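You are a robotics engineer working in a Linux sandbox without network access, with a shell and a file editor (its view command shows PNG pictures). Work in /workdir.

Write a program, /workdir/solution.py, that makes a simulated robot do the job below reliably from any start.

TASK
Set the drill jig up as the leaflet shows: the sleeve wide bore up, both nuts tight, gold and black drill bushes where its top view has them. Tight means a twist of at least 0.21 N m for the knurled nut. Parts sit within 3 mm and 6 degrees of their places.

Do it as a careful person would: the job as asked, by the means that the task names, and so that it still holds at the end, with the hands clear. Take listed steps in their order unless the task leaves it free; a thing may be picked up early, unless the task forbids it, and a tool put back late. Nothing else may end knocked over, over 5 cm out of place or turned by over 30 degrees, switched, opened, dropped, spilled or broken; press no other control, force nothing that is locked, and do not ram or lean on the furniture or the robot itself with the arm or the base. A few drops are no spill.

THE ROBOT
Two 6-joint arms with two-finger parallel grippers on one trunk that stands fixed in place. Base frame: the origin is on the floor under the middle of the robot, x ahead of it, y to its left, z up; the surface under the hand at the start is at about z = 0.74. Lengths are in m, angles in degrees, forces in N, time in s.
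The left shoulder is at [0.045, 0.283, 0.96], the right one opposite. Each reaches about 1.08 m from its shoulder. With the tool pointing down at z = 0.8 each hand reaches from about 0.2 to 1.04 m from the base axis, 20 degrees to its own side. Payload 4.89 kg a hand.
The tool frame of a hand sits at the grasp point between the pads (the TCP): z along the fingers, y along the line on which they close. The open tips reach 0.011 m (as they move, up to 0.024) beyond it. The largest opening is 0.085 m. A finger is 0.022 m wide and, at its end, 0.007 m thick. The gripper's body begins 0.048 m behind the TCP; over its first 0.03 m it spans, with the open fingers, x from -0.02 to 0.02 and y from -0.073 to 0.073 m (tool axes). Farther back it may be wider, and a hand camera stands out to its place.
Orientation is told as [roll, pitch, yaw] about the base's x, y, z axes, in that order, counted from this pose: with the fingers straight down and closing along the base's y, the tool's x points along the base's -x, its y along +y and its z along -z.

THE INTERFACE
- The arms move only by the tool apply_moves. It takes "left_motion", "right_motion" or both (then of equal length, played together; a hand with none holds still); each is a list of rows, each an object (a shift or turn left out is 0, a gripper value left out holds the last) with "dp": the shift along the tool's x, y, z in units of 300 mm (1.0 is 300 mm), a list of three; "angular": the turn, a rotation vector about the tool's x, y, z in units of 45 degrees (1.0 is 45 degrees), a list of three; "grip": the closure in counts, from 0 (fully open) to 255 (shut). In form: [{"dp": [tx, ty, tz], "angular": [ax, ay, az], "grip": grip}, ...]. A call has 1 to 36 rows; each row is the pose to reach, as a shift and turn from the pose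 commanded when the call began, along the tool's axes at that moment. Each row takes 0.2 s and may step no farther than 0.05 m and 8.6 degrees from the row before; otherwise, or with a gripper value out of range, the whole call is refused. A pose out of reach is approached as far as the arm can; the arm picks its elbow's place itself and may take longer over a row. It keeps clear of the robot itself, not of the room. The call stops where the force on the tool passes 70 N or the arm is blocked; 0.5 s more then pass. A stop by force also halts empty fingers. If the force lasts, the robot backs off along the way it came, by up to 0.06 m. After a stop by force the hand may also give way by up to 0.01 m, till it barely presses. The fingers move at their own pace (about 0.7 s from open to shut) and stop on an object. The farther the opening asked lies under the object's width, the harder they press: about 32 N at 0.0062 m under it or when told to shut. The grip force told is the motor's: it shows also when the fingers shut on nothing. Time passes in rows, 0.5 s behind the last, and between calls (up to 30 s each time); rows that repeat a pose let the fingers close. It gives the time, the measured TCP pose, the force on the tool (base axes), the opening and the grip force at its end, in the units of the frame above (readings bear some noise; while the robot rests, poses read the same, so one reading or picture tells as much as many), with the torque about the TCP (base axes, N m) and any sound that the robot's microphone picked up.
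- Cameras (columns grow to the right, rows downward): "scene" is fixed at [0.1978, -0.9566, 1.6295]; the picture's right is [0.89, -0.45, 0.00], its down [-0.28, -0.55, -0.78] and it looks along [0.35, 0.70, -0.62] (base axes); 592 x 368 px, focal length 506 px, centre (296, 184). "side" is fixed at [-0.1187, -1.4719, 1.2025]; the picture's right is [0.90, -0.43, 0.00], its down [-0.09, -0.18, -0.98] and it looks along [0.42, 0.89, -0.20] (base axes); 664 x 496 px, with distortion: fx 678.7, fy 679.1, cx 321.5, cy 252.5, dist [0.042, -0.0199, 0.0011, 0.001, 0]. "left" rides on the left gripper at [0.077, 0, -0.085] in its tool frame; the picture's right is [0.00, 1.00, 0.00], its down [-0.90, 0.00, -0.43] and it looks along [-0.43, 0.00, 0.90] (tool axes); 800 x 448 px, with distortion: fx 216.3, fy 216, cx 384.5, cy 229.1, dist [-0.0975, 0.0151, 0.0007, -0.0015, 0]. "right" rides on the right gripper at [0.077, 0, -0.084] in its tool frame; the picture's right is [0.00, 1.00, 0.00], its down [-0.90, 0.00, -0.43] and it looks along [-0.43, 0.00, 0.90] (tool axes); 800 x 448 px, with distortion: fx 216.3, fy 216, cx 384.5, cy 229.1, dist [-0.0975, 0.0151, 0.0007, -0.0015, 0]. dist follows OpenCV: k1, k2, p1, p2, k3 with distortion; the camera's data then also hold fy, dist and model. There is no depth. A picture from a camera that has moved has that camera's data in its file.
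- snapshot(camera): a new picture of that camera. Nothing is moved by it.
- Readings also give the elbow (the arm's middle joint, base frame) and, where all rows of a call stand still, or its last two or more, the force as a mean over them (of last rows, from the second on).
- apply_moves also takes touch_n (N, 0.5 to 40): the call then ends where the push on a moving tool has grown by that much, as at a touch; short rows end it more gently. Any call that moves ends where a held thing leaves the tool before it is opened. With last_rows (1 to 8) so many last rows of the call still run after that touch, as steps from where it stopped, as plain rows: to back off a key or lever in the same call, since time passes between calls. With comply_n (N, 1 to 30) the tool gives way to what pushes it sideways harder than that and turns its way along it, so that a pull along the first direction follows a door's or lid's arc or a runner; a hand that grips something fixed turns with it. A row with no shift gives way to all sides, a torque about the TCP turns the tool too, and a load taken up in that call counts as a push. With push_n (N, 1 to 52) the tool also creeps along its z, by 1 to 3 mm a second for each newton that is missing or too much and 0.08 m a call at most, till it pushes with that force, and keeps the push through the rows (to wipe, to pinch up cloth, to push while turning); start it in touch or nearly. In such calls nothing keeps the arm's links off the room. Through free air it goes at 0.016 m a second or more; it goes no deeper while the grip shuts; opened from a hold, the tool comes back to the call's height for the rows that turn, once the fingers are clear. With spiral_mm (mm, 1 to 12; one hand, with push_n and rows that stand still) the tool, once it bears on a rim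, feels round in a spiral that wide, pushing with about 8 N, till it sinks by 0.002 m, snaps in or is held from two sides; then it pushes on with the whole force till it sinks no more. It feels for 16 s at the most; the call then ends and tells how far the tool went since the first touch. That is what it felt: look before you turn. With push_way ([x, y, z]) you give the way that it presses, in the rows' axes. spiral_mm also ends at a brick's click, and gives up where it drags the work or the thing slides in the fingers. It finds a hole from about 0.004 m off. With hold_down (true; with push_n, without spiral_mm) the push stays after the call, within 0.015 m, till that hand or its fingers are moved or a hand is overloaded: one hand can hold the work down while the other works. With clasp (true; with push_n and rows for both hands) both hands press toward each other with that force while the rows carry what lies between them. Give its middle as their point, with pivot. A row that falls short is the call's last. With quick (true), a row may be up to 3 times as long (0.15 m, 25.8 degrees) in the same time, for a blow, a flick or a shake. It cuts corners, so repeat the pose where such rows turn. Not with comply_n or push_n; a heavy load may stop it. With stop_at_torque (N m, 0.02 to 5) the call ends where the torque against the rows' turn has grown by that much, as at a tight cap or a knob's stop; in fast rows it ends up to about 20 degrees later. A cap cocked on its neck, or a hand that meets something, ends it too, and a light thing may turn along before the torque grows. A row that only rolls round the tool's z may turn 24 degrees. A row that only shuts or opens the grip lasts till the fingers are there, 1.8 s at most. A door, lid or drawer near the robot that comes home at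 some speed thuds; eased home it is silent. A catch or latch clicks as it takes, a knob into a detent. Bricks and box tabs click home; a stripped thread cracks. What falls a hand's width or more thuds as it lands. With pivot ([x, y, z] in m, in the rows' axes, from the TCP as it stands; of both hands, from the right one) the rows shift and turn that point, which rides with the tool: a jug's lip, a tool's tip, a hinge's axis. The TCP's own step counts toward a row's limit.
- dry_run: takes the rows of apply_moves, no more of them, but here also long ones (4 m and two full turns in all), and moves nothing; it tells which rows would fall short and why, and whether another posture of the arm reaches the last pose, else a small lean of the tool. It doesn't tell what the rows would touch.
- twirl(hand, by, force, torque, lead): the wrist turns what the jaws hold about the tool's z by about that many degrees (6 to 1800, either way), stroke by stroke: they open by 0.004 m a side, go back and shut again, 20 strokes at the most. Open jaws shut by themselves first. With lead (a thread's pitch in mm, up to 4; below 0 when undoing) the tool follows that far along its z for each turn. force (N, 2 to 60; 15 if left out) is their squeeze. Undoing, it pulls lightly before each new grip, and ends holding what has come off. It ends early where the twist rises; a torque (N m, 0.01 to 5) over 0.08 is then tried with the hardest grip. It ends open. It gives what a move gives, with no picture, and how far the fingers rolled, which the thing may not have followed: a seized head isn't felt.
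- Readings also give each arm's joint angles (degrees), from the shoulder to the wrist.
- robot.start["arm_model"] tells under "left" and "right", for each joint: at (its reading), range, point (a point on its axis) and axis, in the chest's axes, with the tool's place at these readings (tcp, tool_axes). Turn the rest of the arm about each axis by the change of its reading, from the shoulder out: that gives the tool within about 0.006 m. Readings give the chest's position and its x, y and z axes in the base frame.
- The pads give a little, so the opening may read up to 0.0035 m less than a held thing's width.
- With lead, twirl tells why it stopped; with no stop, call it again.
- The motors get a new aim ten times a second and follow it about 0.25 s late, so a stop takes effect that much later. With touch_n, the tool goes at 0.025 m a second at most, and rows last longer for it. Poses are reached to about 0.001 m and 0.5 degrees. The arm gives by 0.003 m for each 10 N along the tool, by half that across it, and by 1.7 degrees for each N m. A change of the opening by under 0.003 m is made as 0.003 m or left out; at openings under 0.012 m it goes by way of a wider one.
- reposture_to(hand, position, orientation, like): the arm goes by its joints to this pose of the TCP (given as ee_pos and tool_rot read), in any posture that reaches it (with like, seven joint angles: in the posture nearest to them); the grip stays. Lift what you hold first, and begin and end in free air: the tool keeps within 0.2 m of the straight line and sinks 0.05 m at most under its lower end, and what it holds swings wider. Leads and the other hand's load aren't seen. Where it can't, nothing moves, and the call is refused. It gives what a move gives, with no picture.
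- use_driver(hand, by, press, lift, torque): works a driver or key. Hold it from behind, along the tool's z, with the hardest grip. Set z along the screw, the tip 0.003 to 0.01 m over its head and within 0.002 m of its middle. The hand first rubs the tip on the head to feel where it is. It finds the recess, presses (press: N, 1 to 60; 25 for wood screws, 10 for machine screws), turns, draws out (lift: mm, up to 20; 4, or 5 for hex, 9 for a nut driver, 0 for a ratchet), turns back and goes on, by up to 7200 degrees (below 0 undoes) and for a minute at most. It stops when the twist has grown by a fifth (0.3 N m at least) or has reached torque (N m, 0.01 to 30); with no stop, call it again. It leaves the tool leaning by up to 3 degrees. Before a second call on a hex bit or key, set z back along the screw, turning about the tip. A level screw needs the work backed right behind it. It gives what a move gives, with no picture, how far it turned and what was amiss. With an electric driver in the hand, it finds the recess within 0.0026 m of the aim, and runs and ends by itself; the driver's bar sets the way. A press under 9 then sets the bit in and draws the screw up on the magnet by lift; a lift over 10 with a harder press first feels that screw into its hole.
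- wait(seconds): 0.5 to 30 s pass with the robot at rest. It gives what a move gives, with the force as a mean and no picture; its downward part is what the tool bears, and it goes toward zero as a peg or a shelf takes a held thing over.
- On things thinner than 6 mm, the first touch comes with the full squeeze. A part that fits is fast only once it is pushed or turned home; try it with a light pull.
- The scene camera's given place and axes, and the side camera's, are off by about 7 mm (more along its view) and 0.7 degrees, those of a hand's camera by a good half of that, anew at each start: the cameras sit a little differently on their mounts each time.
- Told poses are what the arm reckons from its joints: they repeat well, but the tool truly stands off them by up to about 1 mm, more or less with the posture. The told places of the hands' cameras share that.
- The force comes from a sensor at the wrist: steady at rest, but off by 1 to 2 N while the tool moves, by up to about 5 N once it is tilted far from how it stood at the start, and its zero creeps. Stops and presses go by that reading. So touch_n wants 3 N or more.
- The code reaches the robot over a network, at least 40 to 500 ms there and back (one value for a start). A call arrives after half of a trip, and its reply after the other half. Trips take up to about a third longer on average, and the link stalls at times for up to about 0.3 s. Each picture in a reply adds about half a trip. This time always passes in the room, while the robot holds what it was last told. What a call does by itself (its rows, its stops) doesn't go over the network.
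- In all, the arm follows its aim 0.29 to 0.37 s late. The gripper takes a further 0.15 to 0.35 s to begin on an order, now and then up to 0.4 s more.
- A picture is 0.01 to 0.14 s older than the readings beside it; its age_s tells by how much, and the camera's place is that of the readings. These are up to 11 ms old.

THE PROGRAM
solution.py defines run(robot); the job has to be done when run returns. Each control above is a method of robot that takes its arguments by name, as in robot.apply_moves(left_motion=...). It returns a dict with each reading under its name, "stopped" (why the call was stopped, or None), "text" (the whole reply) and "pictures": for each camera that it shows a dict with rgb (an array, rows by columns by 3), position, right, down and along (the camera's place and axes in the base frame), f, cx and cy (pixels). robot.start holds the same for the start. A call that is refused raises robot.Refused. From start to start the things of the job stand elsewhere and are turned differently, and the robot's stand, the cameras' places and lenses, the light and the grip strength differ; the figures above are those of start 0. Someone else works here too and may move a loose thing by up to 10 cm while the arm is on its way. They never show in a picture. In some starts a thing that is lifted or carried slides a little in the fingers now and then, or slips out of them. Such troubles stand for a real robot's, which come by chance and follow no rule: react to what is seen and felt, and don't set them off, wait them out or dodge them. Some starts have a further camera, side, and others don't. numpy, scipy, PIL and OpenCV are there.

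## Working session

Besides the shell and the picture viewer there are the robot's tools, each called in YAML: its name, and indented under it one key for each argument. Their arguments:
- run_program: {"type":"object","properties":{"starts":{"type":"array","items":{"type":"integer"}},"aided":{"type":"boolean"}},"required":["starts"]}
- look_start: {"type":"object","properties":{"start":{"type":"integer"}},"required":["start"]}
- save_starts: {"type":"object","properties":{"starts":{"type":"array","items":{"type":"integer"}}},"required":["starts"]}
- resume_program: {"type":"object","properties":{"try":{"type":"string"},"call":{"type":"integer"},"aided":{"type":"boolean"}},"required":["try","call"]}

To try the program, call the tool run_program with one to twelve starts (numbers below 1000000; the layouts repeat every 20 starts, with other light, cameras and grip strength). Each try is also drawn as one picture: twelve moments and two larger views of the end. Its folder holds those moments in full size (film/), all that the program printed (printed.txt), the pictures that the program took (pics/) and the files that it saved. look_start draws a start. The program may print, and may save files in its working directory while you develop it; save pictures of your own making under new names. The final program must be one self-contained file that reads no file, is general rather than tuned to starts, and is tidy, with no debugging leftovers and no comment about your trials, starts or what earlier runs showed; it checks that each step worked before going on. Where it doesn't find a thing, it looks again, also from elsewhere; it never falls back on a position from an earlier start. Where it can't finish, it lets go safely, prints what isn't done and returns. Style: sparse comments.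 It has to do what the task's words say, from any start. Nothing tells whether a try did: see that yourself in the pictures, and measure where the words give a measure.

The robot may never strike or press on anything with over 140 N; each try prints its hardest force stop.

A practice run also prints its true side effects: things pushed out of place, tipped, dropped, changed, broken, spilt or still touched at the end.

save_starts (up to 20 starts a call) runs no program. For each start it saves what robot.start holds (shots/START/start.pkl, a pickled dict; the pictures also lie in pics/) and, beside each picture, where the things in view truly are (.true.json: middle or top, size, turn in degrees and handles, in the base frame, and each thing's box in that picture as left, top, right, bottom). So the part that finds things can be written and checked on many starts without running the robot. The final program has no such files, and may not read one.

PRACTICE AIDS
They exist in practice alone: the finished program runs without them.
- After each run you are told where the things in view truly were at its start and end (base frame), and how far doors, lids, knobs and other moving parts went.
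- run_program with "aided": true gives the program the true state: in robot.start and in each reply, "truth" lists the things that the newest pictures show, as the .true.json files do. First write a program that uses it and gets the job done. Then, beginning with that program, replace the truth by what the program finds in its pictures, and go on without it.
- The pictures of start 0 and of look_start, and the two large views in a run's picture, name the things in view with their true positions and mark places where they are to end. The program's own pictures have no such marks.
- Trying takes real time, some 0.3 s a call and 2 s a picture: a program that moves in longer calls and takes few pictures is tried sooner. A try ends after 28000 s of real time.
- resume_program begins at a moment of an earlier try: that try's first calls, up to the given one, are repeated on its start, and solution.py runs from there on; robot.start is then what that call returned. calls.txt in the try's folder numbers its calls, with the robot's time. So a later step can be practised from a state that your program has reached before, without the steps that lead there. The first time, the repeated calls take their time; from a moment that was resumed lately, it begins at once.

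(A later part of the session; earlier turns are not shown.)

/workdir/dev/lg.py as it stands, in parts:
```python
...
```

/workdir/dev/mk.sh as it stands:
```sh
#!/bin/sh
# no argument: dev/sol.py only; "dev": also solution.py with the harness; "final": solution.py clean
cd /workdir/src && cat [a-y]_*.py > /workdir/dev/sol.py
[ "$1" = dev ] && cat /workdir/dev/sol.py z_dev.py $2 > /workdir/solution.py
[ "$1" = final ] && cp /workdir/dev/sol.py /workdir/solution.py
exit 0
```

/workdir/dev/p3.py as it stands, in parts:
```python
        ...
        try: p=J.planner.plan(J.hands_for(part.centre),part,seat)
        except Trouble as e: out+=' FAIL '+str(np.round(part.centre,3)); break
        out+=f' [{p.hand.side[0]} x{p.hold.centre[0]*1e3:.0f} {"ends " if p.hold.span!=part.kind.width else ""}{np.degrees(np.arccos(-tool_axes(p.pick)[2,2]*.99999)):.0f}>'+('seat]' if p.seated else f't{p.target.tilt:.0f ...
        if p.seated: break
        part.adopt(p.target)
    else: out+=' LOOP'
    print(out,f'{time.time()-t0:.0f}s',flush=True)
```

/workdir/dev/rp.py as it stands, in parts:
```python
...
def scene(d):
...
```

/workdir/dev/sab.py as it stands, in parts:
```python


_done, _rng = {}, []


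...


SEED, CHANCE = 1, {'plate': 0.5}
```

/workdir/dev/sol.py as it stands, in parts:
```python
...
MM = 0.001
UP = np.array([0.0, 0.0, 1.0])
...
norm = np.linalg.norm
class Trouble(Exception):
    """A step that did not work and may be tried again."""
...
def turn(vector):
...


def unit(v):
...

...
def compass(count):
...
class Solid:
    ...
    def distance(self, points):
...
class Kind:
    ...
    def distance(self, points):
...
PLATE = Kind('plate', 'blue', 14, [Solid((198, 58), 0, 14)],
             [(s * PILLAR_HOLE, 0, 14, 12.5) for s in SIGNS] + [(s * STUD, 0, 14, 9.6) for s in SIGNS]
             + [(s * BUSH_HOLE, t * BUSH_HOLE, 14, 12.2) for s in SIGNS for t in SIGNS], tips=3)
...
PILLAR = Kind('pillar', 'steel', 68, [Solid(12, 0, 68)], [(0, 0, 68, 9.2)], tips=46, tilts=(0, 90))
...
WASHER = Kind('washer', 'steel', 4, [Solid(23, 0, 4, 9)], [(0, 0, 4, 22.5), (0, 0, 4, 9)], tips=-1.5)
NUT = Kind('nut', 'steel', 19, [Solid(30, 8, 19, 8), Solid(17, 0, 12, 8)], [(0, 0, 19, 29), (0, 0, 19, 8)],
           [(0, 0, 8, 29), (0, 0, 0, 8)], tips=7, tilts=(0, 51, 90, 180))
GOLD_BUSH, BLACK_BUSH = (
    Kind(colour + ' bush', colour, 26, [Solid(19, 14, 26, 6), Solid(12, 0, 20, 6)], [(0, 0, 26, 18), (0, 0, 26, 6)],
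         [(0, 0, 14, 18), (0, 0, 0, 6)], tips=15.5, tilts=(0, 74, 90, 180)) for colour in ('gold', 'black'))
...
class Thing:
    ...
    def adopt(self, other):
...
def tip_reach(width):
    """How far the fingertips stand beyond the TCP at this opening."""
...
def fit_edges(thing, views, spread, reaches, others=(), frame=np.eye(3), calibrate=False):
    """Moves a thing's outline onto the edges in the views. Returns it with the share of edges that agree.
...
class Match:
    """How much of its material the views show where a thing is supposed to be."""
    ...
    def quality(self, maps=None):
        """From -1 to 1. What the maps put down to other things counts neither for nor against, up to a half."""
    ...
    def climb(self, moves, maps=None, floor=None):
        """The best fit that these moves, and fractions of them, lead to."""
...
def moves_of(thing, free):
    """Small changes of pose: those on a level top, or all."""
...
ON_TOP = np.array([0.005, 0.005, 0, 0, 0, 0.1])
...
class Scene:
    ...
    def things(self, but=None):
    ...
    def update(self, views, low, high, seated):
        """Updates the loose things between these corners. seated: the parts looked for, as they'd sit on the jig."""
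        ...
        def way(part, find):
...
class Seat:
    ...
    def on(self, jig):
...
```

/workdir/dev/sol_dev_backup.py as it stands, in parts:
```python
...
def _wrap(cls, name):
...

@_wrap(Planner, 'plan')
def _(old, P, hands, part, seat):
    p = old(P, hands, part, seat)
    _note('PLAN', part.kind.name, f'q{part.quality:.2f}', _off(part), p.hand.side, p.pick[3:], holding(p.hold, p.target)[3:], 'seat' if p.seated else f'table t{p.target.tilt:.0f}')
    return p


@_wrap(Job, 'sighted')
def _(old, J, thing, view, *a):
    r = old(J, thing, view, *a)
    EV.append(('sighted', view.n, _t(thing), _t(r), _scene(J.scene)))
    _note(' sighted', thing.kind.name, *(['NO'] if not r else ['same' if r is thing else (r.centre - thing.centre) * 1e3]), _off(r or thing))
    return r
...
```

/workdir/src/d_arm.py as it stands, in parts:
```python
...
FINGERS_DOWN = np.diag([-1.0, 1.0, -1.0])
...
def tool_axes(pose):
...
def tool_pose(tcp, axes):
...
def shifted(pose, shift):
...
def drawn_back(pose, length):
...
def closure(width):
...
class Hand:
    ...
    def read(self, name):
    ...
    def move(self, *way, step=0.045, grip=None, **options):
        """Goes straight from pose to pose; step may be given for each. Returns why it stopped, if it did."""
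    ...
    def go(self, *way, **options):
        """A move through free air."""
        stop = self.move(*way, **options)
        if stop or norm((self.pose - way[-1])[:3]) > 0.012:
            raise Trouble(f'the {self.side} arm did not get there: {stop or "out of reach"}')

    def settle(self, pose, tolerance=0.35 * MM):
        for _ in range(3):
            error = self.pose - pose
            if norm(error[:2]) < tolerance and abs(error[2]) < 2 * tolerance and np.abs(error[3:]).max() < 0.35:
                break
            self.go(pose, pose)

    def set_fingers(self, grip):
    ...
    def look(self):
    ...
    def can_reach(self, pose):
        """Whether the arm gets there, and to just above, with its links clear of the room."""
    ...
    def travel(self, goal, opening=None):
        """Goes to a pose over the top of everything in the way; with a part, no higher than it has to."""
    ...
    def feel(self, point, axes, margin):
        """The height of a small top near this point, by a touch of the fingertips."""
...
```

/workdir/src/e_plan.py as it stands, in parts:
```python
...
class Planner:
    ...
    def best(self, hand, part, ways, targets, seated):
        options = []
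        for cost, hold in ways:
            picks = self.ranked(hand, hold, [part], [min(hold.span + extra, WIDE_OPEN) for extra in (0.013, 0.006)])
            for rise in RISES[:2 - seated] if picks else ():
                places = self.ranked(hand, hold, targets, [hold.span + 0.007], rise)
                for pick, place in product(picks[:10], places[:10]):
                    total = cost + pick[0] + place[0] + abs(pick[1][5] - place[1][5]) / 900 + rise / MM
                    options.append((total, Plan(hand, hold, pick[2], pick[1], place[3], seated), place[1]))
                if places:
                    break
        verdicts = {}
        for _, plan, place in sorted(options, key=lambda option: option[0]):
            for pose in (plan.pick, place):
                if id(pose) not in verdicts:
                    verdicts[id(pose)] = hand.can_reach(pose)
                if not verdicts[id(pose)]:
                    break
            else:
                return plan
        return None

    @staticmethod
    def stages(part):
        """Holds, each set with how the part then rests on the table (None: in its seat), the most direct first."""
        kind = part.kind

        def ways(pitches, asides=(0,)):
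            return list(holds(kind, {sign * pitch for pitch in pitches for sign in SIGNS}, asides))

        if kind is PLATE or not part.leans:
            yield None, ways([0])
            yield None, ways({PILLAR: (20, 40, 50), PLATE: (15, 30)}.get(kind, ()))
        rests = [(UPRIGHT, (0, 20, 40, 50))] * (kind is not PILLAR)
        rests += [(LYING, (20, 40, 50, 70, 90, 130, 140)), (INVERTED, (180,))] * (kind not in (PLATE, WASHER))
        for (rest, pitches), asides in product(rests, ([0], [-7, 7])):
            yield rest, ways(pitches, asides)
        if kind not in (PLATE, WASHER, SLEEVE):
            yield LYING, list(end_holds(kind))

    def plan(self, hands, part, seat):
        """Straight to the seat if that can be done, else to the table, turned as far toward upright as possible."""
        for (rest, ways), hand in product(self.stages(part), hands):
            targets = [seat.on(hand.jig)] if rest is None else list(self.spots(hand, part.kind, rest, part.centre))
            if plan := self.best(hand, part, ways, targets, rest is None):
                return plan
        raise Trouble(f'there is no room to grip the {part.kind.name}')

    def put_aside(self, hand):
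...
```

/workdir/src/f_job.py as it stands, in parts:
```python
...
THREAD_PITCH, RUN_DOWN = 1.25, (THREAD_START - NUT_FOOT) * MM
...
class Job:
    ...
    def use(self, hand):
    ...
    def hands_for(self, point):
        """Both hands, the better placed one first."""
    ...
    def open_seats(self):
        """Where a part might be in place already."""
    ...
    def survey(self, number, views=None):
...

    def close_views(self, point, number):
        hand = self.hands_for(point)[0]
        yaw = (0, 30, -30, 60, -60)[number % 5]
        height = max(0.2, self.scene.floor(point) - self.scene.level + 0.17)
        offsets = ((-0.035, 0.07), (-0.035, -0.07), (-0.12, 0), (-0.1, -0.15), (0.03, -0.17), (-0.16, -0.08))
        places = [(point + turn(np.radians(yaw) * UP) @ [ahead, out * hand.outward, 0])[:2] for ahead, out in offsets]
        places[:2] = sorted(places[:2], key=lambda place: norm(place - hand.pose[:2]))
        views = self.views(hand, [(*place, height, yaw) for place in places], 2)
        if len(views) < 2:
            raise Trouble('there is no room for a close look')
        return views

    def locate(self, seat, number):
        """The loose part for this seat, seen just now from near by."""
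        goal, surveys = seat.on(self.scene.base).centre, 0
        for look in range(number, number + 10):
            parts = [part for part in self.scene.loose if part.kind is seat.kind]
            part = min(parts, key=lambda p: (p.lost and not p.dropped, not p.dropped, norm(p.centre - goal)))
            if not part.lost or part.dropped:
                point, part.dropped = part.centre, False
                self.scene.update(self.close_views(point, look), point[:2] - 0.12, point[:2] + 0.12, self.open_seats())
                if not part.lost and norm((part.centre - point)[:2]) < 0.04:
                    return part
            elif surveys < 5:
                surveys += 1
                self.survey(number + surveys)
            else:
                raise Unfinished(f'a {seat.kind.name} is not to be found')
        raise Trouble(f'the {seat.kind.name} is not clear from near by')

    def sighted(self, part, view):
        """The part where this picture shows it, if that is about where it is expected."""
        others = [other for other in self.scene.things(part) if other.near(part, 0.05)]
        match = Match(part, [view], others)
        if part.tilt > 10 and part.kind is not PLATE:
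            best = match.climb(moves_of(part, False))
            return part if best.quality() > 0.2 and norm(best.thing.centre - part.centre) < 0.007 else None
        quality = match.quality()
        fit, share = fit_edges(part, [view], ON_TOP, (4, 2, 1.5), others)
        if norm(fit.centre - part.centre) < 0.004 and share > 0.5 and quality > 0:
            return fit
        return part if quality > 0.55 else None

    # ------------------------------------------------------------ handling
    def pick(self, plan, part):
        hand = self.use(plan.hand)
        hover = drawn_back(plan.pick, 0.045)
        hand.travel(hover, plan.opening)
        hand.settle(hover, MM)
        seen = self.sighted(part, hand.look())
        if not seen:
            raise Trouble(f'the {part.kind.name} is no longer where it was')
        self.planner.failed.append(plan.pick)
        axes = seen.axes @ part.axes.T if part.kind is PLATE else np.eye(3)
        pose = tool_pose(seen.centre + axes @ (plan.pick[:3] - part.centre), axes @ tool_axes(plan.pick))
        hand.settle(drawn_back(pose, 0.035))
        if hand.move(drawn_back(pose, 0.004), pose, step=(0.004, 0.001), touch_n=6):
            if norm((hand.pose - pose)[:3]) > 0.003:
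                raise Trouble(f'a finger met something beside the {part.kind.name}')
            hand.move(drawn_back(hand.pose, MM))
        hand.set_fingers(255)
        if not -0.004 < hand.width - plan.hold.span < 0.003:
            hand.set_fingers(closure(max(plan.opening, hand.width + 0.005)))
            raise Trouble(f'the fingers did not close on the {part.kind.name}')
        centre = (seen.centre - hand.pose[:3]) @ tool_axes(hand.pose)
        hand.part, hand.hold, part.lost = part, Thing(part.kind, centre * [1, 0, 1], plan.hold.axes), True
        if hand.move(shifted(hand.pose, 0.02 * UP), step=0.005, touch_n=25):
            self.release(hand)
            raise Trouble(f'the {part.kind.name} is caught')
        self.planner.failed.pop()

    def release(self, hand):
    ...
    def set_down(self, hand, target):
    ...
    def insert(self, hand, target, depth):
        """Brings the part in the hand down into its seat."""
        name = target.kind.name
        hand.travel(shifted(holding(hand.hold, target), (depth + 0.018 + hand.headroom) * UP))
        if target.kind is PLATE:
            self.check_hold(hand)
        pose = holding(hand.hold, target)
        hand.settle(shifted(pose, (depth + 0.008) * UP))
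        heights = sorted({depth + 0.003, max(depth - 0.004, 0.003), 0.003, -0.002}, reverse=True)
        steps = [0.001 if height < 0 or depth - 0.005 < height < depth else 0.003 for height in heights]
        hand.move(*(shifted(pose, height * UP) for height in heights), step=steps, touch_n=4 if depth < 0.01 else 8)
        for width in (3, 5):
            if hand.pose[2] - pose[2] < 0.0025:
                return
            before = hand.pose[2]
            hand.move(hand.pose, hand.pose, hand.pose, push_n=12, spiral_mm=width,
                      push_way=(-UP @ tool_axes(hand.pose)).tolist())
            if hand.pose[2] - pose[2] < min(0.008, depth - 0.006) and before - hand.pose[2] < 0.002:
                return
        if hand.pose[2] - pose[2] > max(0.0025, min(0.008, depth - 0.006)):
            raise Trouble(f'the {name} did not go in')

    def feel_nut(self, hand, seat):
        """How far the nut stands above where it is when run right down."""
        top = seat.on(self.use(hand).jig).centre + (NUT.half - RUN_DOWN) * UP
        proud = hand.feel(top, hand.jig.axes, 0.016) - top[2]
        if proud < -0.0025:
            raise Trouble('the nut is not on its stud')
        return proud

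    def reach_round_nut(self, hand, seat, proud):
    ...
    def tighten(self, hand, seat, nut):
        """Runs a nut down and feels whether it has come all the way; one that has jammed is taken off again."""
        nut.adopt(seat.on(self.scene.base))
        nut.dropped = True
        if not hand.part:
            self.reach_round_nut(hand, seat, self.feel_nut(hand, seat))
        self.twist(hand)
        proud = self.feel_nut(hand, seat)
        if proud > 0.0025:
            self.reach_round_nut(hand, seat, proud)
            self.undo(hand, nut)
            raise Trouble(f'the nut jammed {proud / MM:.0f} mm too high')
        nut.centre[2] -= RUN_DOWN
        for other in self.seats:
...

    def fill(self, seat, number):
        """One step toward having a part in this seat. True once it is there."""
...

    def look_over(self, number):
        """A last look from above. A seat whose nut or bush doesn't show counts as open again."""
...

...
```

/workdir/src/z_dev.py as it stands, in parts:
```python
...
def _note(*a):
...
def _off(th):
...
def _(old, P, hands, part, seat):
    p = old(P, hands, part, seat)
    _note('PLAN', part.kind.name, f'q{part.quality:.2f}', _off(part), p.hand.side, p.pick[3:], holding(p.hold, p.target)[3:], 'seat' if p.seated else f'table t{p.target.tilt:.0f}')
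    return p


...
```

```bash
cd /workdir; python3 - <<'E'
p='src/e_plan.py'; s=open(p).read()
s=s.replace('''        raise Trouble(f'there is no room to grip the {part.kind.name}')
''','''        return None

    def drag(self, hands, part):
        """A hand, its pose with the shut fingertips on top of the part, and the shift that takes it into the open."""
        skin, others = part.skin, self.scene.things(part)

        def room(shift):
            gaps = [min(other.distance(skin + share * shift).min() for other in others) for share in (0.2, 0.5, 1)]
            return sum(np.minimum(gaps, 0.02)) - (part.centre[0] + shift[0] < self.scene.low[0] + 0.05)

        shift = max(0.035 * compass(16), key=room)
        top = skin[skin[:, 2] > skin[:, 2].max() - MM].mean(0) + tip_reach(0.007) * UP
        for lean, hand in product((0, 15, 30), hands):
            axes = turn(np.radians(lean) * np.cross(UP, unit(shift)))
            poses = [tool_pose(top + shift / 10, axes @ turn(np.radians(yaw) * UP) @ FINGERS_DOWN)
                     for yaw in range(-120, 121, 15)]
            gaps = [min(hand.gaps(end, 0.007, others).min() for end in (pose, shifted(pose, shift))) for pose in poses]
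            for index in np.argsort(gaps)[::-1]:
                if gaps[index] > MM and hand.can_reach(poses[index]):
                    return hand, poses[index], shift
        raise Trouble(f'there is no room to get at the {part.kind.name}')
''')
open(p,'w').write(s)

p='src/d_arm.py'; s=open(p).read()
s=s.replace('''        stop = self.move(*way, **options)
        if stop or norm((self.pose - way[-1])[:3]) > 0.012:
            raise Trouble(f'the {self.side} arm did not get there: {stop or "out of reach"}')
''','''        for rest in (way, [way[-1]]):
            stop = self.move(*rest, **options)
            if stop or norm((self.pose - way[-1])[:3]) > 0.03:
                break
            if norm((self.pose - way[-1])[:3]) < 0.012:
                return
            options = {}
        raise Trouble(f'the {self.side} arm did not get there: {stop or "out of reach"}')
''')
open(p,'w').write(s)
E
grep -h "did not get there" runs/0{08,09,10,11,12}*/notes.txt | cut -c1-200; grep -h -A1 " insert" runs/010*/notes.txt | grep sighted | awk '{print $4,$5,$6}' | sed 's/\[.*//' | sort | uniq -c; grep -h "spiral" runs/0{07,08,09,10,11,12}*/notes.txt | cut -c1-160
```

```text
#95 238s !! Trying again: the left arm did not get there: out of reach.
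#382 698s !! Trying again: the right arm did not get there: stopped in row 1 (right hand): the held thing left the tool; the commanded pose is now the measured one.
     10 black bush 
     10 gold bush 
     10 pillar 
      5 plate 
      5 sleeve 
     10 spacer 
     10 washer 
#73 170s  insert touch[-0.3, -0.5, 9.8] spiral[-1.1, 1.3, 2.6] spiral[-1.7, 1.3, 2.3]
#180 409s  insert touch[0.1, -0.4, 8.6] spiral[7.6, 6.1, 8.7] spiral[12.2, 3.7, 8.1]
#365 1085s  insert touch[-0.1, 0.5, 13.0] spiral[0.0, 1.5, -0.0]
#431 1205s  insert touch[0.7, 0.7, 5.3] spiral[1.5, 1.2, 5.5]
#69 179s  insert touch[0.1, 1.0, 3.8] spiral[-1.1, 1.3, -0.9]
#187 342s  insert touch[0.1, 0.6, 6.3] spiral[-0.2, 0.8, -0.4]
#278 689s  insert touch[0.2, 0.0, 2.7] spiral[-0.1, -0.7, -0.5]
#346 1032s  insert touch[0.0, -0.1, 13.9] spiral[-1.3, -0.1, 0.3]
#368 1123s  insert touch[0.4, -0.1, 13.9] spiral[-1.6, 0.6, 0.2]
#389 1173s  insert touch[-0.5, 0.5, 12.2] spiral[-1.1, 0.9, 0.8]
#102 214s  insert touch[-0.6, 0.3, 16.0] spiral[-0.3, -2.7, 15.2] spiral[1.4, -5.2, -0.9]
#255 494s  insert touch[0.0, 0.0, 16.0] spiral[1.5, -0.3, 1.7]
#314 766s  insert touch[0.0, -0.1, 3.0] spiral[0.8, -1.4, -1.0]
#366 1033s  insert touch[0.0, 0.6, 13.7] spiral[0.8, -0.7, -0.2]
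#387 1096s  insert touch[0.5, 0.2, 13.7] spiral[3.3, 0.6, 13.2] spiral[0.7, -5.5, -0.4]
#474 1337s  insert touch[0.4, 0.1, 16.6] spiral[3.3, 0.1, 16.2] spiral[-1.3, 2.3, 15.9]
#503 1408s  insert touch[-0.2, -0.6, 16.4] spiral[-0.8, -2.3, 2.6] spiral[-1.3, -1.8, 2.6]
#525 1455s  insert touch[0.1, -0.4, 13.9] spiral[1.9, -0.8, 0.3]
#83 187s  insert touch[-0.1, -0.1, 3.1] spiral[-0.3, 0.6, 2.0]
#108 268s  insert touch[-0.1, -0.0, 16.6] spiral[0.6, -2.3, 12.5] spiral[-0.5, -1.8, 8.3]
#264 575s  insert touch[0.6, -0.0, 14.6] spiral[-1.0, -0.8, 1.8]
#340 1199s  insert touch[0.6, -0.0, 13.7] spiral[-1.2, -0.3, -1.0]
#398 1323s  insert touch[0.6, -0.0, 13.9] spiral[-1.4, 0.5, -1.1]
#296 995s  insert touch[0.3, -0.1, 13.3] spiral[0.1, 1.2, 0.0]
#317 1037s  insert touch[-0.1, -0.6, 13.6] spiral[-0.3, 1.2, -0.1]
#338 1081s  insert touch[-0.2, 1.0, 11.4] spiral[-1.2, 1.2, -0.1]
#171 413s  insert touch[0.4, 0.1, 5.0] spiral[0.9, -0.5, 4.3]
#443 1365s  insert touch[-0.3, 0.0, 14.3] spiral[-0.3, 2.5, 0.8]
#467 1418s  insert touch[0.4, -0.1, 13.8] spiral[0.0, 1.1, 0.1]
#144 337s  insert touch[0.2, -0.3, 14.2] spiral[-1.2, 0.3, 8.3] spiral[-1.8, 3.9, 1.4]
#351 648s  insert touch[-0.5, -0.2, 3.9] spiral[-0.3, -8.5, -3.1]grep: runs/009*/notes.txt: No such file or directory
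grep: runs/011*/notes.txt: No such file or directory
grep: runs/009*/notes.txt: No such file or directory
grep: runs/011*/notes.txt: No such file or directory
```

```bash
cd /workdir; python3 - <<'E'
p='src/d_arm.py'; s=open(p).read()
a=s.index("        for rest in (way, [way[-1]]):"); b=s.index("    def settle(self, pose")
s=s[:a]+'''        stop = self.move(*way, **options)
        if stop or norm((self.pose - way[-1])[:3]) > 0.012:
            raise Trouble(f'the {self.side} arm did not get there: {stop or "out of reach"}')

'''+s[b:]
open(p,'w').write(s)

p='src/f_job.py'; s=open(p).read()
s=s.replace('''        for width in (3, 5):
            if hand.pose[2] - pose[2] < 0.0025:
                return
            before = hand.pose[2]
            hand.move(hand.pose, hand.pose, hand.pose, push_n=12, spiral_mm=width,
                      push_way=(-UP @ tool_axes(hand.pose)).tolist())
            if hand.pose[2] - pose[2] < min(0.008, depth - 0.006) and before - hand.pose[2] < 0.002:
                return
        if hand.pose[2] - pose[2] > max(0.0025, min(0.008, depth - 0.006)):
            raise Trouble(f'the {name} did not go in')
''','''        entered, sunk = max(0.0025, min(0.008, depth - 0.006)), np.inf
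        for width in (3, 5):
            short = hand.pose[2] - pose[2]
            if short < 0.0025 or short < entered and sunk < 0.002:
                break
            hand.move(hand.pose, hand.pose, hand.pose, push_n=12, spiral_mm=width,
                      push_way=(-UP @ tool_axes(hand.pose)).tolist())
            sunk = pose[2] + short - hand.pose[2]
        if hand.pose[2] - pose[2] > entered or norm((hand.pose - pose)[:2]) > 0.0065:
            raise Trouble(f'the {target.kind.name} did not go in')

    def drag_out(self, part):
        """Draws a part that leaves the fingers no room into the open, under the fingertips."""
        hand, pose, shift = self.planner.drag(self.hands_for(part.centre), part)
        self.use(hand).travel(drawn_back(pose, 0.04), 0.007)
        part.dropped = True
        hand.move(drawn_back(pose, 0.008), drawn_back(pose, -0.004), step=(0.004, 0.001), touch_n=4)
        hand.move(shifted(hand.pose, shift), step=0.003, push_n=5)
        hand.go(drawn_back(hand.pose, 0.04), step=0.01)
''')
s=s.replace('''        name = target.kind.name
        hand.travel(shifted(holding''','''        hand.travel(shifted(holding''')

s=s.replace('''    def feel_nut(self, hand, seat):
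        """How far the nut stands above where it is when run right down."""
        top = seat.on(self.use(hand).jig).centre + (NUT.half - RUN_DOWN) * UP
        proud = hand.feel(top, hand.jig.axes, 0.016) - top[2]
        if proud < -0.0025:
            raise Trouble('the nut is not on its stud')
        return proud
''','''    def feel_top(self, hand, seat):
        """How far the part in this seat stands above where it should end."""
        top = seat.on(self.use(hand).jig).centre + (seat.kind.half - RUN_DOWN * (seat.kind is NUT)) * UP
        proud = hand.feel(top, hand.jig.axes, 0.016) - top[2]
        if proud < -0.0025:
            raise Trouble(f'the {seat.kind.name} is not in its seat')
        return proud
''')
s=s.replace("self.feel_nut(","self.feel_top(")
s=s.replace('''        hand.set_fingers(255)
        while len(twists) < 28''','''        hand.set_fingers(255)
        if abs(hand.width - NUT.width) > 0.004:
            hand.set_fingers(closure(NUT.width + 0.012))
            raise Trouble('the fingers did not close on the nut')
        while len(twists) < 28''')

a=s.index("    def fill(self, seat, number):"); b=s.index("    def look_over(self, number):")
s=s[:a]+'''    def confirm(self, hand, seat, part, look):
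        """Makes sure that the part is in its seat: by its edges or, failing that, by touch."""
        part.adopt(seat.on(hand.jig))
        seen = self.sighted(part, hand.look()) if look else part
        part.lost = part.dropped = True
        doubtful = seen is part and seat.kind in (PILLAR, GOLD_BUSH, BLACK_BUSH)
        if not seen or doubtful and self.feel_top(hand, seat) > 0.0025:
            raise Trouble(f'the {seat.kind.name} is not in its seat')
        part.adopt(seat.on(self.scene.base))

    def fill(self, seat, number):
        """One step toward having a part in this seat. True once it is there."""
        part = self.locate(seat, number)
        offset = part.centre - seat.on(self.scene.base).centre
        hand = self.hands_for(part.centre)[0]
        away = norm(offset[:2]) > 0.004 or not -0.01 < offset[2] < 0.004 or part.tilt > 5
        if away:
            plan = self.planner.plan(self.hands_for(part.centre), part, seat)
            if not plan:
                return self.drag_out(part)
            hand = plan.hand
            self.pick(plan, part)
            if not plan.seated:
                return self.set_down(hand, plan.target)
            self.insert(hand, plan.target, seat.depth)
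        if seat.kind is NUT:
            self.tighten(hand, seat, part)
        else:
            if away:
                self.release(hand)
            self.confirm(hand, seat, part, look=away)
        self.scene.loose.remove(part)
        self.scene.fitted.append(part)
        seat.part = part
        return True

'''+s[b:]

s=s.replace('''    def close_views(self, point, number):''','''    def close_views(self, point, number, count=2):''')
s=s.replace("for place in places], 2)","for place in places], count)")
s=s.replace('''                point, part.dropped = part.centre, False
                self.scene.update(self.close_views(point, look), point[:2] - 0.12, point[:2] + 0.12, self.open_seats())
                if not part.lost and norm((part.centre - point)[:2]) < 0.04:
                    return part
''','''                point, dropped, part.dropped = part.centre, part.dropped, False
                views = self.close_views(point, look, 3 if dropped or part.tilt > 5 else 2)
                self.scene.update(views, point[:2] - 0.12, point[:2] + 0.12, self.open_seats())
                if part.lost and dropped:
                    self.survey(look)
                elif not part.lost and norm((part.centre - point)[:2]) < 0.04:
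                    return part
''')
s=s.replace('''        quality = match.quality()
        fit, share = fit_edges(part, [view], ON_TOP, (4, 2, 1.5), others)
        if norm(fit.centre - part.centre) < 0.004 and share > 0.5 and quality > 0:
            return fit
        return part if quality > 0.55 else None
''','''        quality = match.quality()
        if on_edges and quality > 0:
            return fit
        return part if quality > 0.55 else None
''')
s=s.replace('''        match = Match(part, [view], others)
        if part.tilt > 10 and part.kind is not PLATE:
            best = match.climb(moves_of(part, False))
            return part if best.quality() > 0.2 and norm(best.thing.centre - part.centre) < 0.007 else None
''','''        match = Match(part, [view], others)
        fit, share = fit_edges(part, [view], ON_TOP, (4, 2, 1.5), others)
        on_edges = norm(fit.centre - part.centre) < 0.004 and share > 0.5
        if part.tilt > 10 and part.kind is not PLATE:
            best = match.climb(moves_of(part, False))
            return part if on_edges or best.quality() > 0.2 and norm(best.thing.centre - part.centre) < 0.007 else None
''')
open(p,'w').write(s)

p='src/z_dev.py'; s=open(p).read()
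s=s.replace('''    p = old(P, hands, part, seat)
''','''    p = old(P, hands, part, seat)
    if not p:
        return _note('!! DRAG', part.kind.name, _off(part))
''')
s=s.replace("p.pick[3:], holding","p.hold.centre * 1e3, p.pick[3:], holding")
open(p,'w').write(s)
E
dev/mk.sh; cd dev; python3 - <<'E'
s=open('p3.py').read()
s=s.replace("""        except Trouble as e: out+=' FAIL '+str(np.round(part.centre,3)); break
""","""        except Trouble as e: out+=' FAIL '+str(np.round(part.centre,3)); break
        if not p:
            try: h,pose,shift=J.planner.drag(J.hands,part)
            except Trouble: out+=' FAIL '+str(np.round(part.centre,3)); break
            part.centre+=shift; out+=f' [DRAG {np.round(pose[3:])} {np.round(shift,3)}]'; continue
""")
open('p3.py','w').write(s)
E
(timeout 400 python3 p3.py 3 120 > /tmp/p1.txt 2>&1 &); timeout 380 python3 p3.py 2 120 bush nut | grep -E "FAIL|LOOP|DRAG"; grep -E "FAIL|LOOP|DRAG|Error" /tmp/p1.txt; wc -l /tmp/p1.txt
```

```text
start6 nut t51 nut: [DRAG [ 0.  0. 90.] [-0.013  0.032  0.   ]] [r x-5 1>t0] [l x0 0>seat] 5s
start11 black bush t90 leaflet: [DRAG [0. 0. 0.] [-0.035  0.     0.   ]] [r x4 0>t90] [r x1 50>t0] [r x0 0>seat] 4s
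start2 nut t51 holder: [DRAG [  0.   0. -30.] [ 0.032 -0.013  0.   ]] [r x0 51>t0] [r x0 0>seat] 7s
start18 gold bush t90 base: [DRAG [0. 0. 0.] [-0.035  0.     0.   ]] [l x4 0>t90] [l x1 40>t0] [l x0 0>seat] 4s
start8 gold bush t90 base: [DRAG [0. 0. 0.] [-0.035  0.     0.   ]] [r x-1 40>t0] [l x0 0>seat] 3s
start6 nut t51 base: [DRAG [0. 0. 0.] [-0.035  0.     0.   ]] [l x4 11>t0] [l x0 0>seat] 6s
64 /tmp/p1.txt
```

```bash
cd /workdir; python3 - <<'E'
s=open('dev/sab.py').read()
s=s.replace('''

SEED, CHANCE = 1''','''

@_wrap(Planner, 'plan')
def _(old, P, hands, part, seat):
    if _rng and (id(part), 0) not in _done and part.kind not in (PLATE,) and (part.tilt > 5 or part.kind not in (PILLAR, WASHER)):
        _done[id(part), 0] = 1
        if _rng[0].random() < (0.3 if part.tilt > 5 else 0.08):
            return _note('!! FORCED DRAG', part.kind.name, _off(part))
    return old(P, hands, part, seat)


SEED, CHANCE = 1''')
open('dev/sab.py','w').write(s)
E
dev/mk.sh dev ../dev/sab.py; python3 -m pyflakes dev/sol.py 2>&1 | head; awk 'length>120{print FILENAME": "FNR}' src/[a-f]*.py
```

```text
python3.13: No module named pyflakes
```

run_program:
  starts: [12,13,16,19]
  aided: true

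```text
start 12: the program ran to its end; ended at 1629 s after 713 calls; force stops 0; side effects: none; picture: runs/013_start12/film.png
truly, at the start (base frame, m): undrilled steel sleeve middle [0.746, 0.01, 0.757], turned -78.0 degrees; jig plate middle [0.704, 0.314, 0.747], turned 29.0 degrees; guide pillar middle [0.684, -0.295, 0.779], turned -89.0 degrees; spacer middle [0.562, 0.235, 0.757], turned -138.0 degrees; thick washer middle [0.686, -0.377, 0.77], turned -89.0 degrees; guide pillar middle [0.684, -0.335, 0.779], turned -89.0 degrees; spacer middle [0.476, 0.231, 0.757], turned -111.0 degrees; thick washer middle [0.687, -0.417, 0.77], turned -89.0 degrees; drill bush middle [0.508, -0.215, 0.753], turned -171.0 degrees; drill bush middle [0.549, -0.123, 0.753], turned -84.0 degrees; drill bush middle [0.734, -0.2, 0.753], turned -133.0 degrees; drill bush middle [0.72, -0.136, 0.753], turned 107.0 degrees; knurled nut middle [0.575, -0.463, 0.75], turned -167.0 degrees; knurled nut middle [0.549, -0.262, 0.75], turned 99.0 degrees; drill jig base middle [0.637, -0.04, 0.784], turned -90.0 degrees; jig parts holder middle [0.662, -0.355, 0.754], turned -89.0 degrees
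truly, at the end (base frame, m): undrilled steel sleeve middle [0.637, -0.04, 0.781], turned -122.0 degrees; jig plate middle [0.637, -0.041, 0.806], turned 90.0 degrees; guide pillar middle [0.637, -0.123, 0.782], turned -89.0 degrees; spacer middle [0.637, -0.092, 0.781], turned -14.0 degrees; thick washer middle [0.637, -0.091, 0.815], turned -14.0 degrees; guide pillar middle [0.637, 0.043, 0.782], turned -89.0 degrees; spacer middle [0.637, 0.013, 0.781], turned -81.0 degrees; thick washer middle [0.637, 0.013, 0.815], turned -14.0 degrees; drill bush middle [0.656, -0.059, 0.812], turned -57.0 degrees; drill bush middle [0.618, -0.021, 0.812], turned -105.0 degrees; drill bush middle [0.656, -0.022, 0.812], turned 4.0 degrees; drill bush middle [0.618, -0.06, 0.812], turned -24.0 degrees; knurled nut middle [0.637, 0.012, 0.826], turned 30.0 degrees; knurled nut middle [0.637, -0.092, 0.826], turned 73.0 degrees
#79 172s !! Trying again: the sleeve slipped from the fingers.
#161 321s !! Trying again: the spacer slipped from the fingers.
#218 425s !! Trying again: the plate slipped from the fingers.
#313 751s !! The nut took a twist of 0.40 N m.
#354 987s !! The nut took a twist of 0.38 N m.
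#370 1015s !! The nut took a twist of 0.41 N m.
#387 1040s !! Trying again: the black bush slipped from the fingers.
#456 1167s !! Trying again: the black bush slipped from the fingers.
#510 1267s !! Trying again: the black bush is no longer where it was.
#554 1342s !! Trying again: the gold bush slipped from the fingers.
#611 1447s !! Trying again: the gold bush slipped from the fingers.
#713 1629s end

start 13: the program ran to its end; ended at 1725 s after 701 calls; force stops 0; side effects: none; picture: runs/013_start13/film.png
truly, at the start (base frame, m): undrilled steel sleeve middle [0.74, 0.323, 0.757], turned -48.0 degrees; jig plate middle [0.756, 0.508, 0.747], turned -80.0 degrees; guide pillar middle [0.708, -0.088, 0.779], turned -79.0 degrees; spacer middle [0.614, 0.349, 0.757], turned 56.0 degrees; thick washer middle [0.725, -0.168, 0.77], turned -79.0 degrees; guide pillar middle [0.716, -0.127, 0.779], turned -79.0 degrees; spacer middle [0.56, 0.254, 0.757], turned 21.0 degrees; thick washer middle [0.732, -0.207, 0.77], turned -79.0 degrees; drill bush middle [0.78, 0.13, 0.753], turned 114.0 degrees; drill bush middle [0.551, -0.194, 0.753], turned -58.0 degrees; drill bush middle [0.546, 0.047, 0.753], turned -176.0 degrees; drill bush middle [0.806, 0.058, 0.753], turned 134.0 degrees; knurled nut middle [0.632, -0.312, 0.75], turned 42.0 degrees; knurled nut middle [0.583, -0.122, 0.75], turned 42.0 degrees; jig parts holder middle [0.697, -0.151, 0.754], turned -79.0 degrees; drill jig base middle [0.687, 0.11, 0.784], turned -90.0 degrees
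truly, at the end (base frame, m): undrilled steel sleeve middle [0.687, 0.11, 0.781], turned -44.0 degrees; jig plate middle [0.687, 0.11, 0.806], turned -90.0 degrees; guide pillar middle [0.687, 0.027, 0.782], turned -69.0 degrees; spacer middle [0.687, 0.163, 0.781], turned -16.0 degrees; thick washer middle [0.686, 0.058, 0.815], turned -86.0 degrees; guide pillar middle [0.687, 0.193, 0.782], turned -98.0 degrees; spacer middle [0.688, 0.058, 0.781], turned -10.0 degrees; thick washer middle [0.687, 0.162, 0.815], turned -94.0 degrees; drill bush middle [0.668, 0.129, 0.812], turned -137.0 degrees; drill bush middle [0.706, 0.091, 0.812], turned 50.0 degrees; drill bush middle [0.668, 0.091, 0.812], turned -176.0 degrees; drill bush middle [0.706, 0.129, 0.812], turned 43.0 degrees; knurled nut middle [0.687, 0.162, 0.826], turned 24.0 degrees; knurled nut middle [0.687, 0.058, 0.826], turned 21.0 degrees
#59 150s !! Trying again: the sleeve is no longer where it was.
#82 196s !! Trying again: the sleeve slipped from the fingers.
#107 248s !! Trying again: the pillar slipped from the fingers.
#149 322s !! Trying again: the pillar slipped from the fingers.
#209 444s !! Trying again: the spacer slipped from the fingers.
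#299 625s !! Trying again: the washer slipped from the fingers.
#335 691s !! Trying again: the washer slipped from the fingers.
#377 769s !! Trying again: the nut slipped from the fingers.
#417 1006s !! The nut took a twist of 0.36 N m.
#450 1235s !! The nut took a twist of 0.36 N m.
#469 1268s !! The nut took a twist of 0.33 N m.
#509 1344s !! Trying again: the gold bush slipped from the fingers.
#553 1428s !! Trying again: the gold bush slipped from the fingers.
#623 1567s !! Trying again: the black bush slipped from the fingers.
#701 1725s end

start 16: the program ran to its end; ended at 1496 s after 621 calls; force stops 0; side effects: none; picture: runs/013_start16/film.png
truly, at the start (base frame, m): undrilled steel sleeve middle [0.473, -0.073, 0.757], turned -146.0 degrees; jig plate middle [0.545, 0.354, 0.747], turned -161.0 degrees; guide pillar middle [0.642, -0.1, 0.779], turned -90.0 degrees; spacer middle [0.693, 0.209, 0.757], turned 28.0 degrees; thick washer middle [0.643, -0.182, 0.77], turned -90.0 degrees; guide pillar middle [0.642, -0.14, 0.779], turned -90.0 degrees; spacer middle [0.477, 0.243, 0.757], turned 162.0 degrees; thick washer middle [0.643, -0.222, 0.77], turned -90.0 degrees; drill bush middle [0.556, -0.084, 0.753], turned 9.0 degrees; drill bush middle [0.676, 0.008, 0.753], turned 94.0 degrees; drill bush middle [0.409, 0.151, 0.753], turned -153.0 degrees; drill bush middle [0.678, 0.047, 0.753], turned 169.0 degrees; knurled nut middle [0.433, -0.208, 0.75], turned 69.0 degrees; knurled nut middle [0.532, -0.169, 0.75], turned -103.0 degrees; jig parts holder middle [0.62, -0.16, 0.754], turned -90.0 degrees; drill jig base middle [0.587, 0.11, 0.784], turned -90.0 degrees
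truly, at the end (base frame, m): undrilled steel sleeve middle [0.587, 0.11, 0.781], turned -146.0 degrees; jig plate middle [0.587, 0.111, 0.806], turned -89.0 degrees; guide pillar middle [0.587, 0.027, 0.782], turned -101.0 degrees; spacer middle [0.587, 0.058, 0.781], turned 57.0 degrees; thick washer middle [0.587, 0.058, 0.815], turned -137.0 degrees; guide pillar middle [0.586, 0.193, 0.782], turned -90.0 degrees; thick washer middle [0.588, 0.162, 0.815], turned -55.0 degrees; drill bush middle [0.606, 0.092, 0.812], turned 58.0 degrees; drill bush middle [0.568, 0.129, 0.812], turned 137.0 degrees; drill bush middle [0.606, 0.13, 0.812], turned -169.0 degrees; drill bush middle [0.568, 0.091, 0.812], turned 109.0 degrees; knurled nut middle [0.587, 0.162, 0.826], turned 45.0 degrees; knurled nut middle [0.587, 0.058, 0.826], turned -130.0 degrees
#84 181s !! Trying again: the pillar slipped from the fingers.
#168 352s !! Trying again: the spacer slipped from the fingers.
#209 423s !! Trying again: the plate slipped from the fingers.
#251 509s !! Trying again: the washer slipped from the fingers.
#289 576s !! Trying again: the washer slipped from the fingers.
#300 596s !! Trying again: there is no room to get at the washer.
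#373 889s !! The nut took a twist of 0.39 N m.
#394 926s !! Trying again: the nut slipped from the fingers.
#450 1187s !! The nut took a twist of 0.33 N m.
#467 1216s !! The nut took a twist of 0.42 N m.
#506 1286s !! Trying again: the gold bush slipped from the fingers.
#548 1356s !! Trying again: the gold bush slipped from the fingers.
#621 1496s end

start 19: the program ran to its end; ended at 1070 s after 575 calls; force stops 0; side effects: none; picture: runs/013_start19/film.png
truly, at the start (base frame, m): undrilled steel sleeve middle [0.372, 0.343, 0.757], turned -125.0 degrees; jig plate middle [0.553, 0.51, 0.747], turned -175.0 degrees; guide pillar middle [0.616, -0.141, 0.779], turned -84.0 degrees; spacer middle [0.567, 0.335, 0.757], turned -146.0 degrees; thick washer middle [0.626, -0.222, 0.77], turned -84.0 degrees; guide pillar middle [0.621, -0.181, 0.779], turned -84.0 degrees; spacer middle [0.646, 0.322, 0.757], turned -91.0 degrees; thick washer middle [0.631, -0.262, 0.77], turned -84.0 degrees; drill bush middle [0.538, -0.073, 0.753], turned 42.0 degrees; drill bush middle [0.676, 0.017, 0.753], turned 57.0 degrees; drill bush middle [0.486, 0.113, 0.753], turned 68.0 degrees; drill bush middle [0.417, -0.045, 0.753], turned 13.0 degrees; knurled nut middle [0.695, -0.222, 0.75], turned 152.0 degrees; knurled nut middle [0.447, 0.052, 0.75], turned -174.0 degrees; jig parts holder middle [0.6, -0.203, 0.754], turned -84.0 degrees; drill jig base middle [0.587, 0.11, 0.784], turned -90.0 degrees
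truly, at the end (base frame, m): undrilled steel sleeve middle [0.587, 0.11, 0.781], turned -142.0 degrees; jig plate middle [0.588, 0.11, 0.806], turned -90.0 degrees; guide pillar middle [0.587, 0.027, 0.782], turned -84.0 degrees; spacer middle [0.587, 0.162, 0.781], turned 2.0 degrees; thick washer middle [0.587, 0.058, 0.815], turned -21.0 degrees; guide pillar middle [0.587, 0.193, 0.782], turned -89.0 degrees; spacer middle [0.586, 0.058, 0.781], turned -62.0 degrees; thick washer middle [0.587, 0.162, 0.815], turned -158.0 degrees; drill bush middle [0.538, -0.073, 0.753], turned 42.0 degrees; drill bush middle [0.676, 0.017, 0.753], turned 57.0 degrees; drill bush middle [0.484, 0.114, 0.753], turned 55.0 degrees; drill bush middle [0.417, -0.045, 0.753], turned 13.0 degrees; knurled nut middle [0.646, -0.093, 0.75], turned 137.0 degrees; knurled nut middle [0.582, 0.389, 0.75], turned -34.0 degrees
#66 142s !! Trying again: the sleeve slipped from the fingers.
#134 267s !! Trying again: the pillar slipped from the fingers.
#207 411s !! Trying again: the spacer slipped from the fingers.
#296 578s !! Trying again: the washer slipped from the fingers.
#358 690s !! Trying again: the nut slipped from the fingers.
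#396 764s !! Trying again: the left arm did not get there: out of reach.
#411 789s !! Trying again: the left arm did not get there: out of reach.
#427 811s !! Trying again: the left arm did not get there: out of reach.
#438 829s !! Trying again: the left arm did not get there: out of reach.
#454 855s !! Trying again: the left arm did not get there: out of reach.
#469 881s !! Trying again: the left arm did not get there: out of reach.
#484 906s !! Trying again: the left arm did not get there: out of reach.
#499 931s !! Trying again: the left arm did not get there: out of reach.
#510 948s !! Trying again: the left arm did not get there: out of reach.
#525 973s !! Trying again: the left arm did not get there: out of reach.
#567 1053s !! Trying again: the nut slipped from the fingers.
#570 1059s !! Not done, because a step failed again and again. Still to fit: nut, nut, black bush, gold bush, gold bush, black bush.
#575 1070s end
```

```bash
cd /workdir; sed -n '/^#34[0-9] /,$p' runs/013_start19/notes.txt | cut -c1-200 | head -60; python3 dev/lg.py 013_start19 384 400 nut | cut -c1-220
```

```text
#340 656s  sighted washer [-0.0, 0.8, 0.0] err[-0.4, 1.2, -0.4] tilt0/0
#346 670s update 2 1.8s 
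#346 670s PLAN nut q0.97 err[0.4, -0.7, -0.7] tilt0/0 left [0.0, 0.0, 21.2] [0.0, 0.0, 0.0] [0.0, 0.0, -0.0] seat
#348 674s  sighted nut [-0.1, 0.1, 0.0] err[0.3, -0.6, -0.7] tilt0/0
#356 687s SAB nut [493.7, 54.2, 801.8]
#358 690s  insert
#358 690s !! Trying again: the nut slipped from the fingers.
#367 703s update 3 6.3s nut [0.501, 0.095, 0.749] t180 q0.95
#374 718s update 3 0.9s 
#374 718s PLAN nut q0.97 err[-0.2, -1.2, 0.3] tilt180/180 left [4.4, 0.0, 17.6] [-0.0, -40.0, -45.0] [0.0, 50.0, -30.0] table t90
#376 725s  sighted nut same err[-0.2, -1.2, 0.3] tilt180/180
#395 757s update 3 2.0s 
#395 757s PLAN nut q0.86 err[0.4, -1.1, -0.2] tilt90/90 left [-0.9, 0.0, 21.5] [0.0, -40.0, -29.2] [0.0, 50.0, -30.0] table t0
#396 764s !! Trying again: the left arm did not get there: out of reach.
#405 777s update 3 2.0s 
#405 777s PLAN nut q0.86 err[0.1, -1.2, 0.9] tilt88/90 left [-5.2, 0.0, 21.1] [0.0, -38.1, -29.2] [0.0, 50.0, -30.0] table t0
#410 788s  sighted nut same err[0.1, -1.2, 0.9] tilt88/90
#411 789s !! Trying again: the left arm did not get there: out of reach.
#421 802s update 3 0.4s 
#421 802s PLAN nut q0.84 err[0.1, -1.2, -0.2] tilt90/90 left [-0.9, 0.0, 21.5] [-0.0, -40.0, -31.1] [0.0, 50.0, -30.0] table t0
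#426 810s  sighted nut same err[0.1, -1.2, -0.2] tilt90/90
#427 811s !! Trying again: the left arm did not get there: out of reach.
#437 824s update 3 0.4s 
#437 824s PLAN nut q0.88 err[0.4, -0.9, -0.2] tilt90/90 left [-0.9, 0.0, 21.5] [0.0, -40.0, -28.2] [0.0, 50.0, -30.0] table t0
#438 829s !! Trying again: the left arm did not get there: out of reach.
#448 842s update 3 2.0s 
#448 842s PLAN nut q0.83 err[-0.0, -1.2, 1.6] tilt89/90 left [3.1, 0.0, 23.3] [-0.0, 39.3, 151.0] [0.0, -50.0, 60.0] table t0
#453 854s  sighted nut same err[-0.0, -1.2, 1.6] tilt89/90
#454 855s !! Trying again: the left arm did not get there: out of reach.
#463 870s update 3 2.0s 
#463 870s PLAN nut q0.85 err[0.6, -1.3, -0.6] tilt89/90 left [-0.9, 0.0, 21.5] [0.0, -38.8, -28.9] [0.0, 50.0, -30.0] table t0
#468 880s  sighted nut same err[0.6, -1.3, -0.6] tilt89/90
#469 881s !! Trying again: the left arm did not get there: out of reach.
#478 894s update 3 1.8s 
#478 894s PLAN nut q0.84 err[0.1, -1.2, 1.2] tilt89/90 left [7.4, 0.0, 22.9] [0.0, 38.5, 150.3] [0.0, -50.0, 60.0] table t0
#483 904s  sighted nut same err[0.1, -1.2, 1.2] tilt89/90
#484 906s !! Trying again: the left arm did not get there: out of reach.
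#493 922s update 3 0.4s 
#493 922s PLAN nut q0.87 err[0.5, -1.2, -0.2] tilt90/90 left [-0.9, 0.0, 21.5] [-0.0, -40.0, -31.1] [0.0, 50.0, -30.0] table t0
#498 930s  sighted nut same err[0.5, -1.2, -0.2] tilt90/90
#499 931s !! Trying again: the left arm did not get there: out of reach.
#509 944s update 3 0.3s 
#509 944s PLAN nut q0.86 err[0.5, -1.2, -0.2] tilt90/90 left [-0.9, 0.0, 21.5] [0.0, -40.0, -29.7] [0.0, 50.0, -30.0] table t0
#510 948s !! Trying again: the left arm did not get there: out of reach.
#519 960s update 3 2.0s 
#519 960s PLAN nut q0.89 err[0.5, -1.2, -0.2] tilt90/90 left [3.1, 0.0, 23.3] [0.0, 40.0, 149.3] [0.0, -50.0, 60.0] table t0
#524 972s  sighted nut same err[0.5, -1.2, -0.2] tilt90/90
#525 973s !! Trying again: the left arm did not get there: out of reach.
#534 988s update 3 1.9s 
#534 988s PLAN nut q0.87 err[0.4, -1.2, -0.8] tilt89/90 left [-0.9, 0.0, 21.5] [0.0, -38.6, -28.2] [0.0, 50.0, -30.0] table t0
#539 998s  sighted nut same err[0.4, -1.2, -0.8] tilt89/90
#557 1034s update 2 0.4s 
#557 1034s PLAN nut q0.97 err[-0.5, 0.4, -0.7] tilt0/0 right [0.0, 0.0, 21.2] [0.0, 0.0, 0.0] [0.0, 0.0, -0.1] seat
#559 1038s  sighted nut [0.1, 0.4, 0.0] err[-0.4, 0.8, -0.7] tilt0/0
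#565 1050s SAB nut [645.5, -92.5, 801.6]
#567 1053s  insert
#567 1053s !! Trying again: the nut slipped from the fingers.
#570 1059s !! Not done, because a step failed again and again. Still to fit: nut, nut, black bush, gold bush, gold bush, black bush.
#575 1070s end
384 740.8 apply l 16  {} [0.5139, 0.3221, 0.7831] [0.1, 49.8, -29.8] 0.0297 [0.5, -1.0, 0.1]   
385 744.8 apply l 18  {'touch_n': 4} [0.5148, 0.3217, 0.7637] [0.1, 50.3, -30.3] 0.0297 [0.7, -1.6, 0.9] stopped in row 17 (left hand): the force on the tool changed by as much as was asked; the   
386 745.8 apply l 1  {} [0.5148, 0.3217, 0.7637] [0.1, 50.3, -30.3] 0.0297 [0.8, -1.5, 0.4]   
387 747.1 apply l 1 144 {} [0.5147, 0.3216, 0.7638] [0.1, 50.2, -30.1] 0.037 [0.6, -1.4, 0.5]   
388 749.1 apply l 6  {} [0.5445, 0.3042, 0.7928] [0.1, 50.2, -30.1] 0.037 [0.1, -1.6, -0.6]   
389 750.0 apply l 1  {} [0.5449, 0.3045, 0.817] [0.1, 50.1, -30.1] 0.037 [0.4, -1.7, -0.1]   
390 752.6 apply l 9 0 {} [0.5024, 0.2477, 0.8548] [0.1, 0.1, -30.0] 0.0851 [0.6, -1.0, -0.5]   
391 snap left [([0.695, -0.222, 0.75], 0), ([0.502, 0.332, 0.755], 90)]
392 755.3 apply l 8 0 {} [0.5713, 0.3697, 0.8547] [0.1, 0.1, -30.0] 0.0851 [-0.2, -1.9, -0.1]   
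393 snap left [([0.695, -0.222, 0.75], 0), ([0.502, 0.332, 0.755], 90)]
394 757.4 apply l 5 0 {} [0.4644, 0.3507, 0.8544] [-0.3, -0.1, -30.0] 0.0851 [0.7, -1.0, -0.5]   
395 snap left [([0.695, -0.222, 0.75], 0), ([0.502, 0.332, 0.755], 90)]
396 763.9 apply l 8 126 {} [0.4643, 0.3527, 0.8186] [0.1, -36.2, -29.3] 0.0429 [0.9, -0.7, -0.3]   
397 765.5 wait l 0  {'seconds': 1} [0.4642, 0.3525, 0.8187] [0.1, -36.2, -29.3] 0.0429 [0.6, -0.7, -0.3]   
398 767.2 wait l 0  {'seconds': 1} [0.4642, 0.3525, 0.8186] [0.1, -36.2, -29.3] 0.0429 [1.0, -0.6, -0.1]   
399 768.2 apply l 6  {'touch_n': 15} [0.4642, 0.3525, 0.8186] [0.1, -36.2, -29.3] 0.0429 [1.2, -0.9, 0.0]   
400 772.0 apply l 15 0 {} [0.4625, 0.4019, 0.8545] [0.1, -0.1, 59.8] 0.0851 [0.8, -1.3, -0.5]   
```

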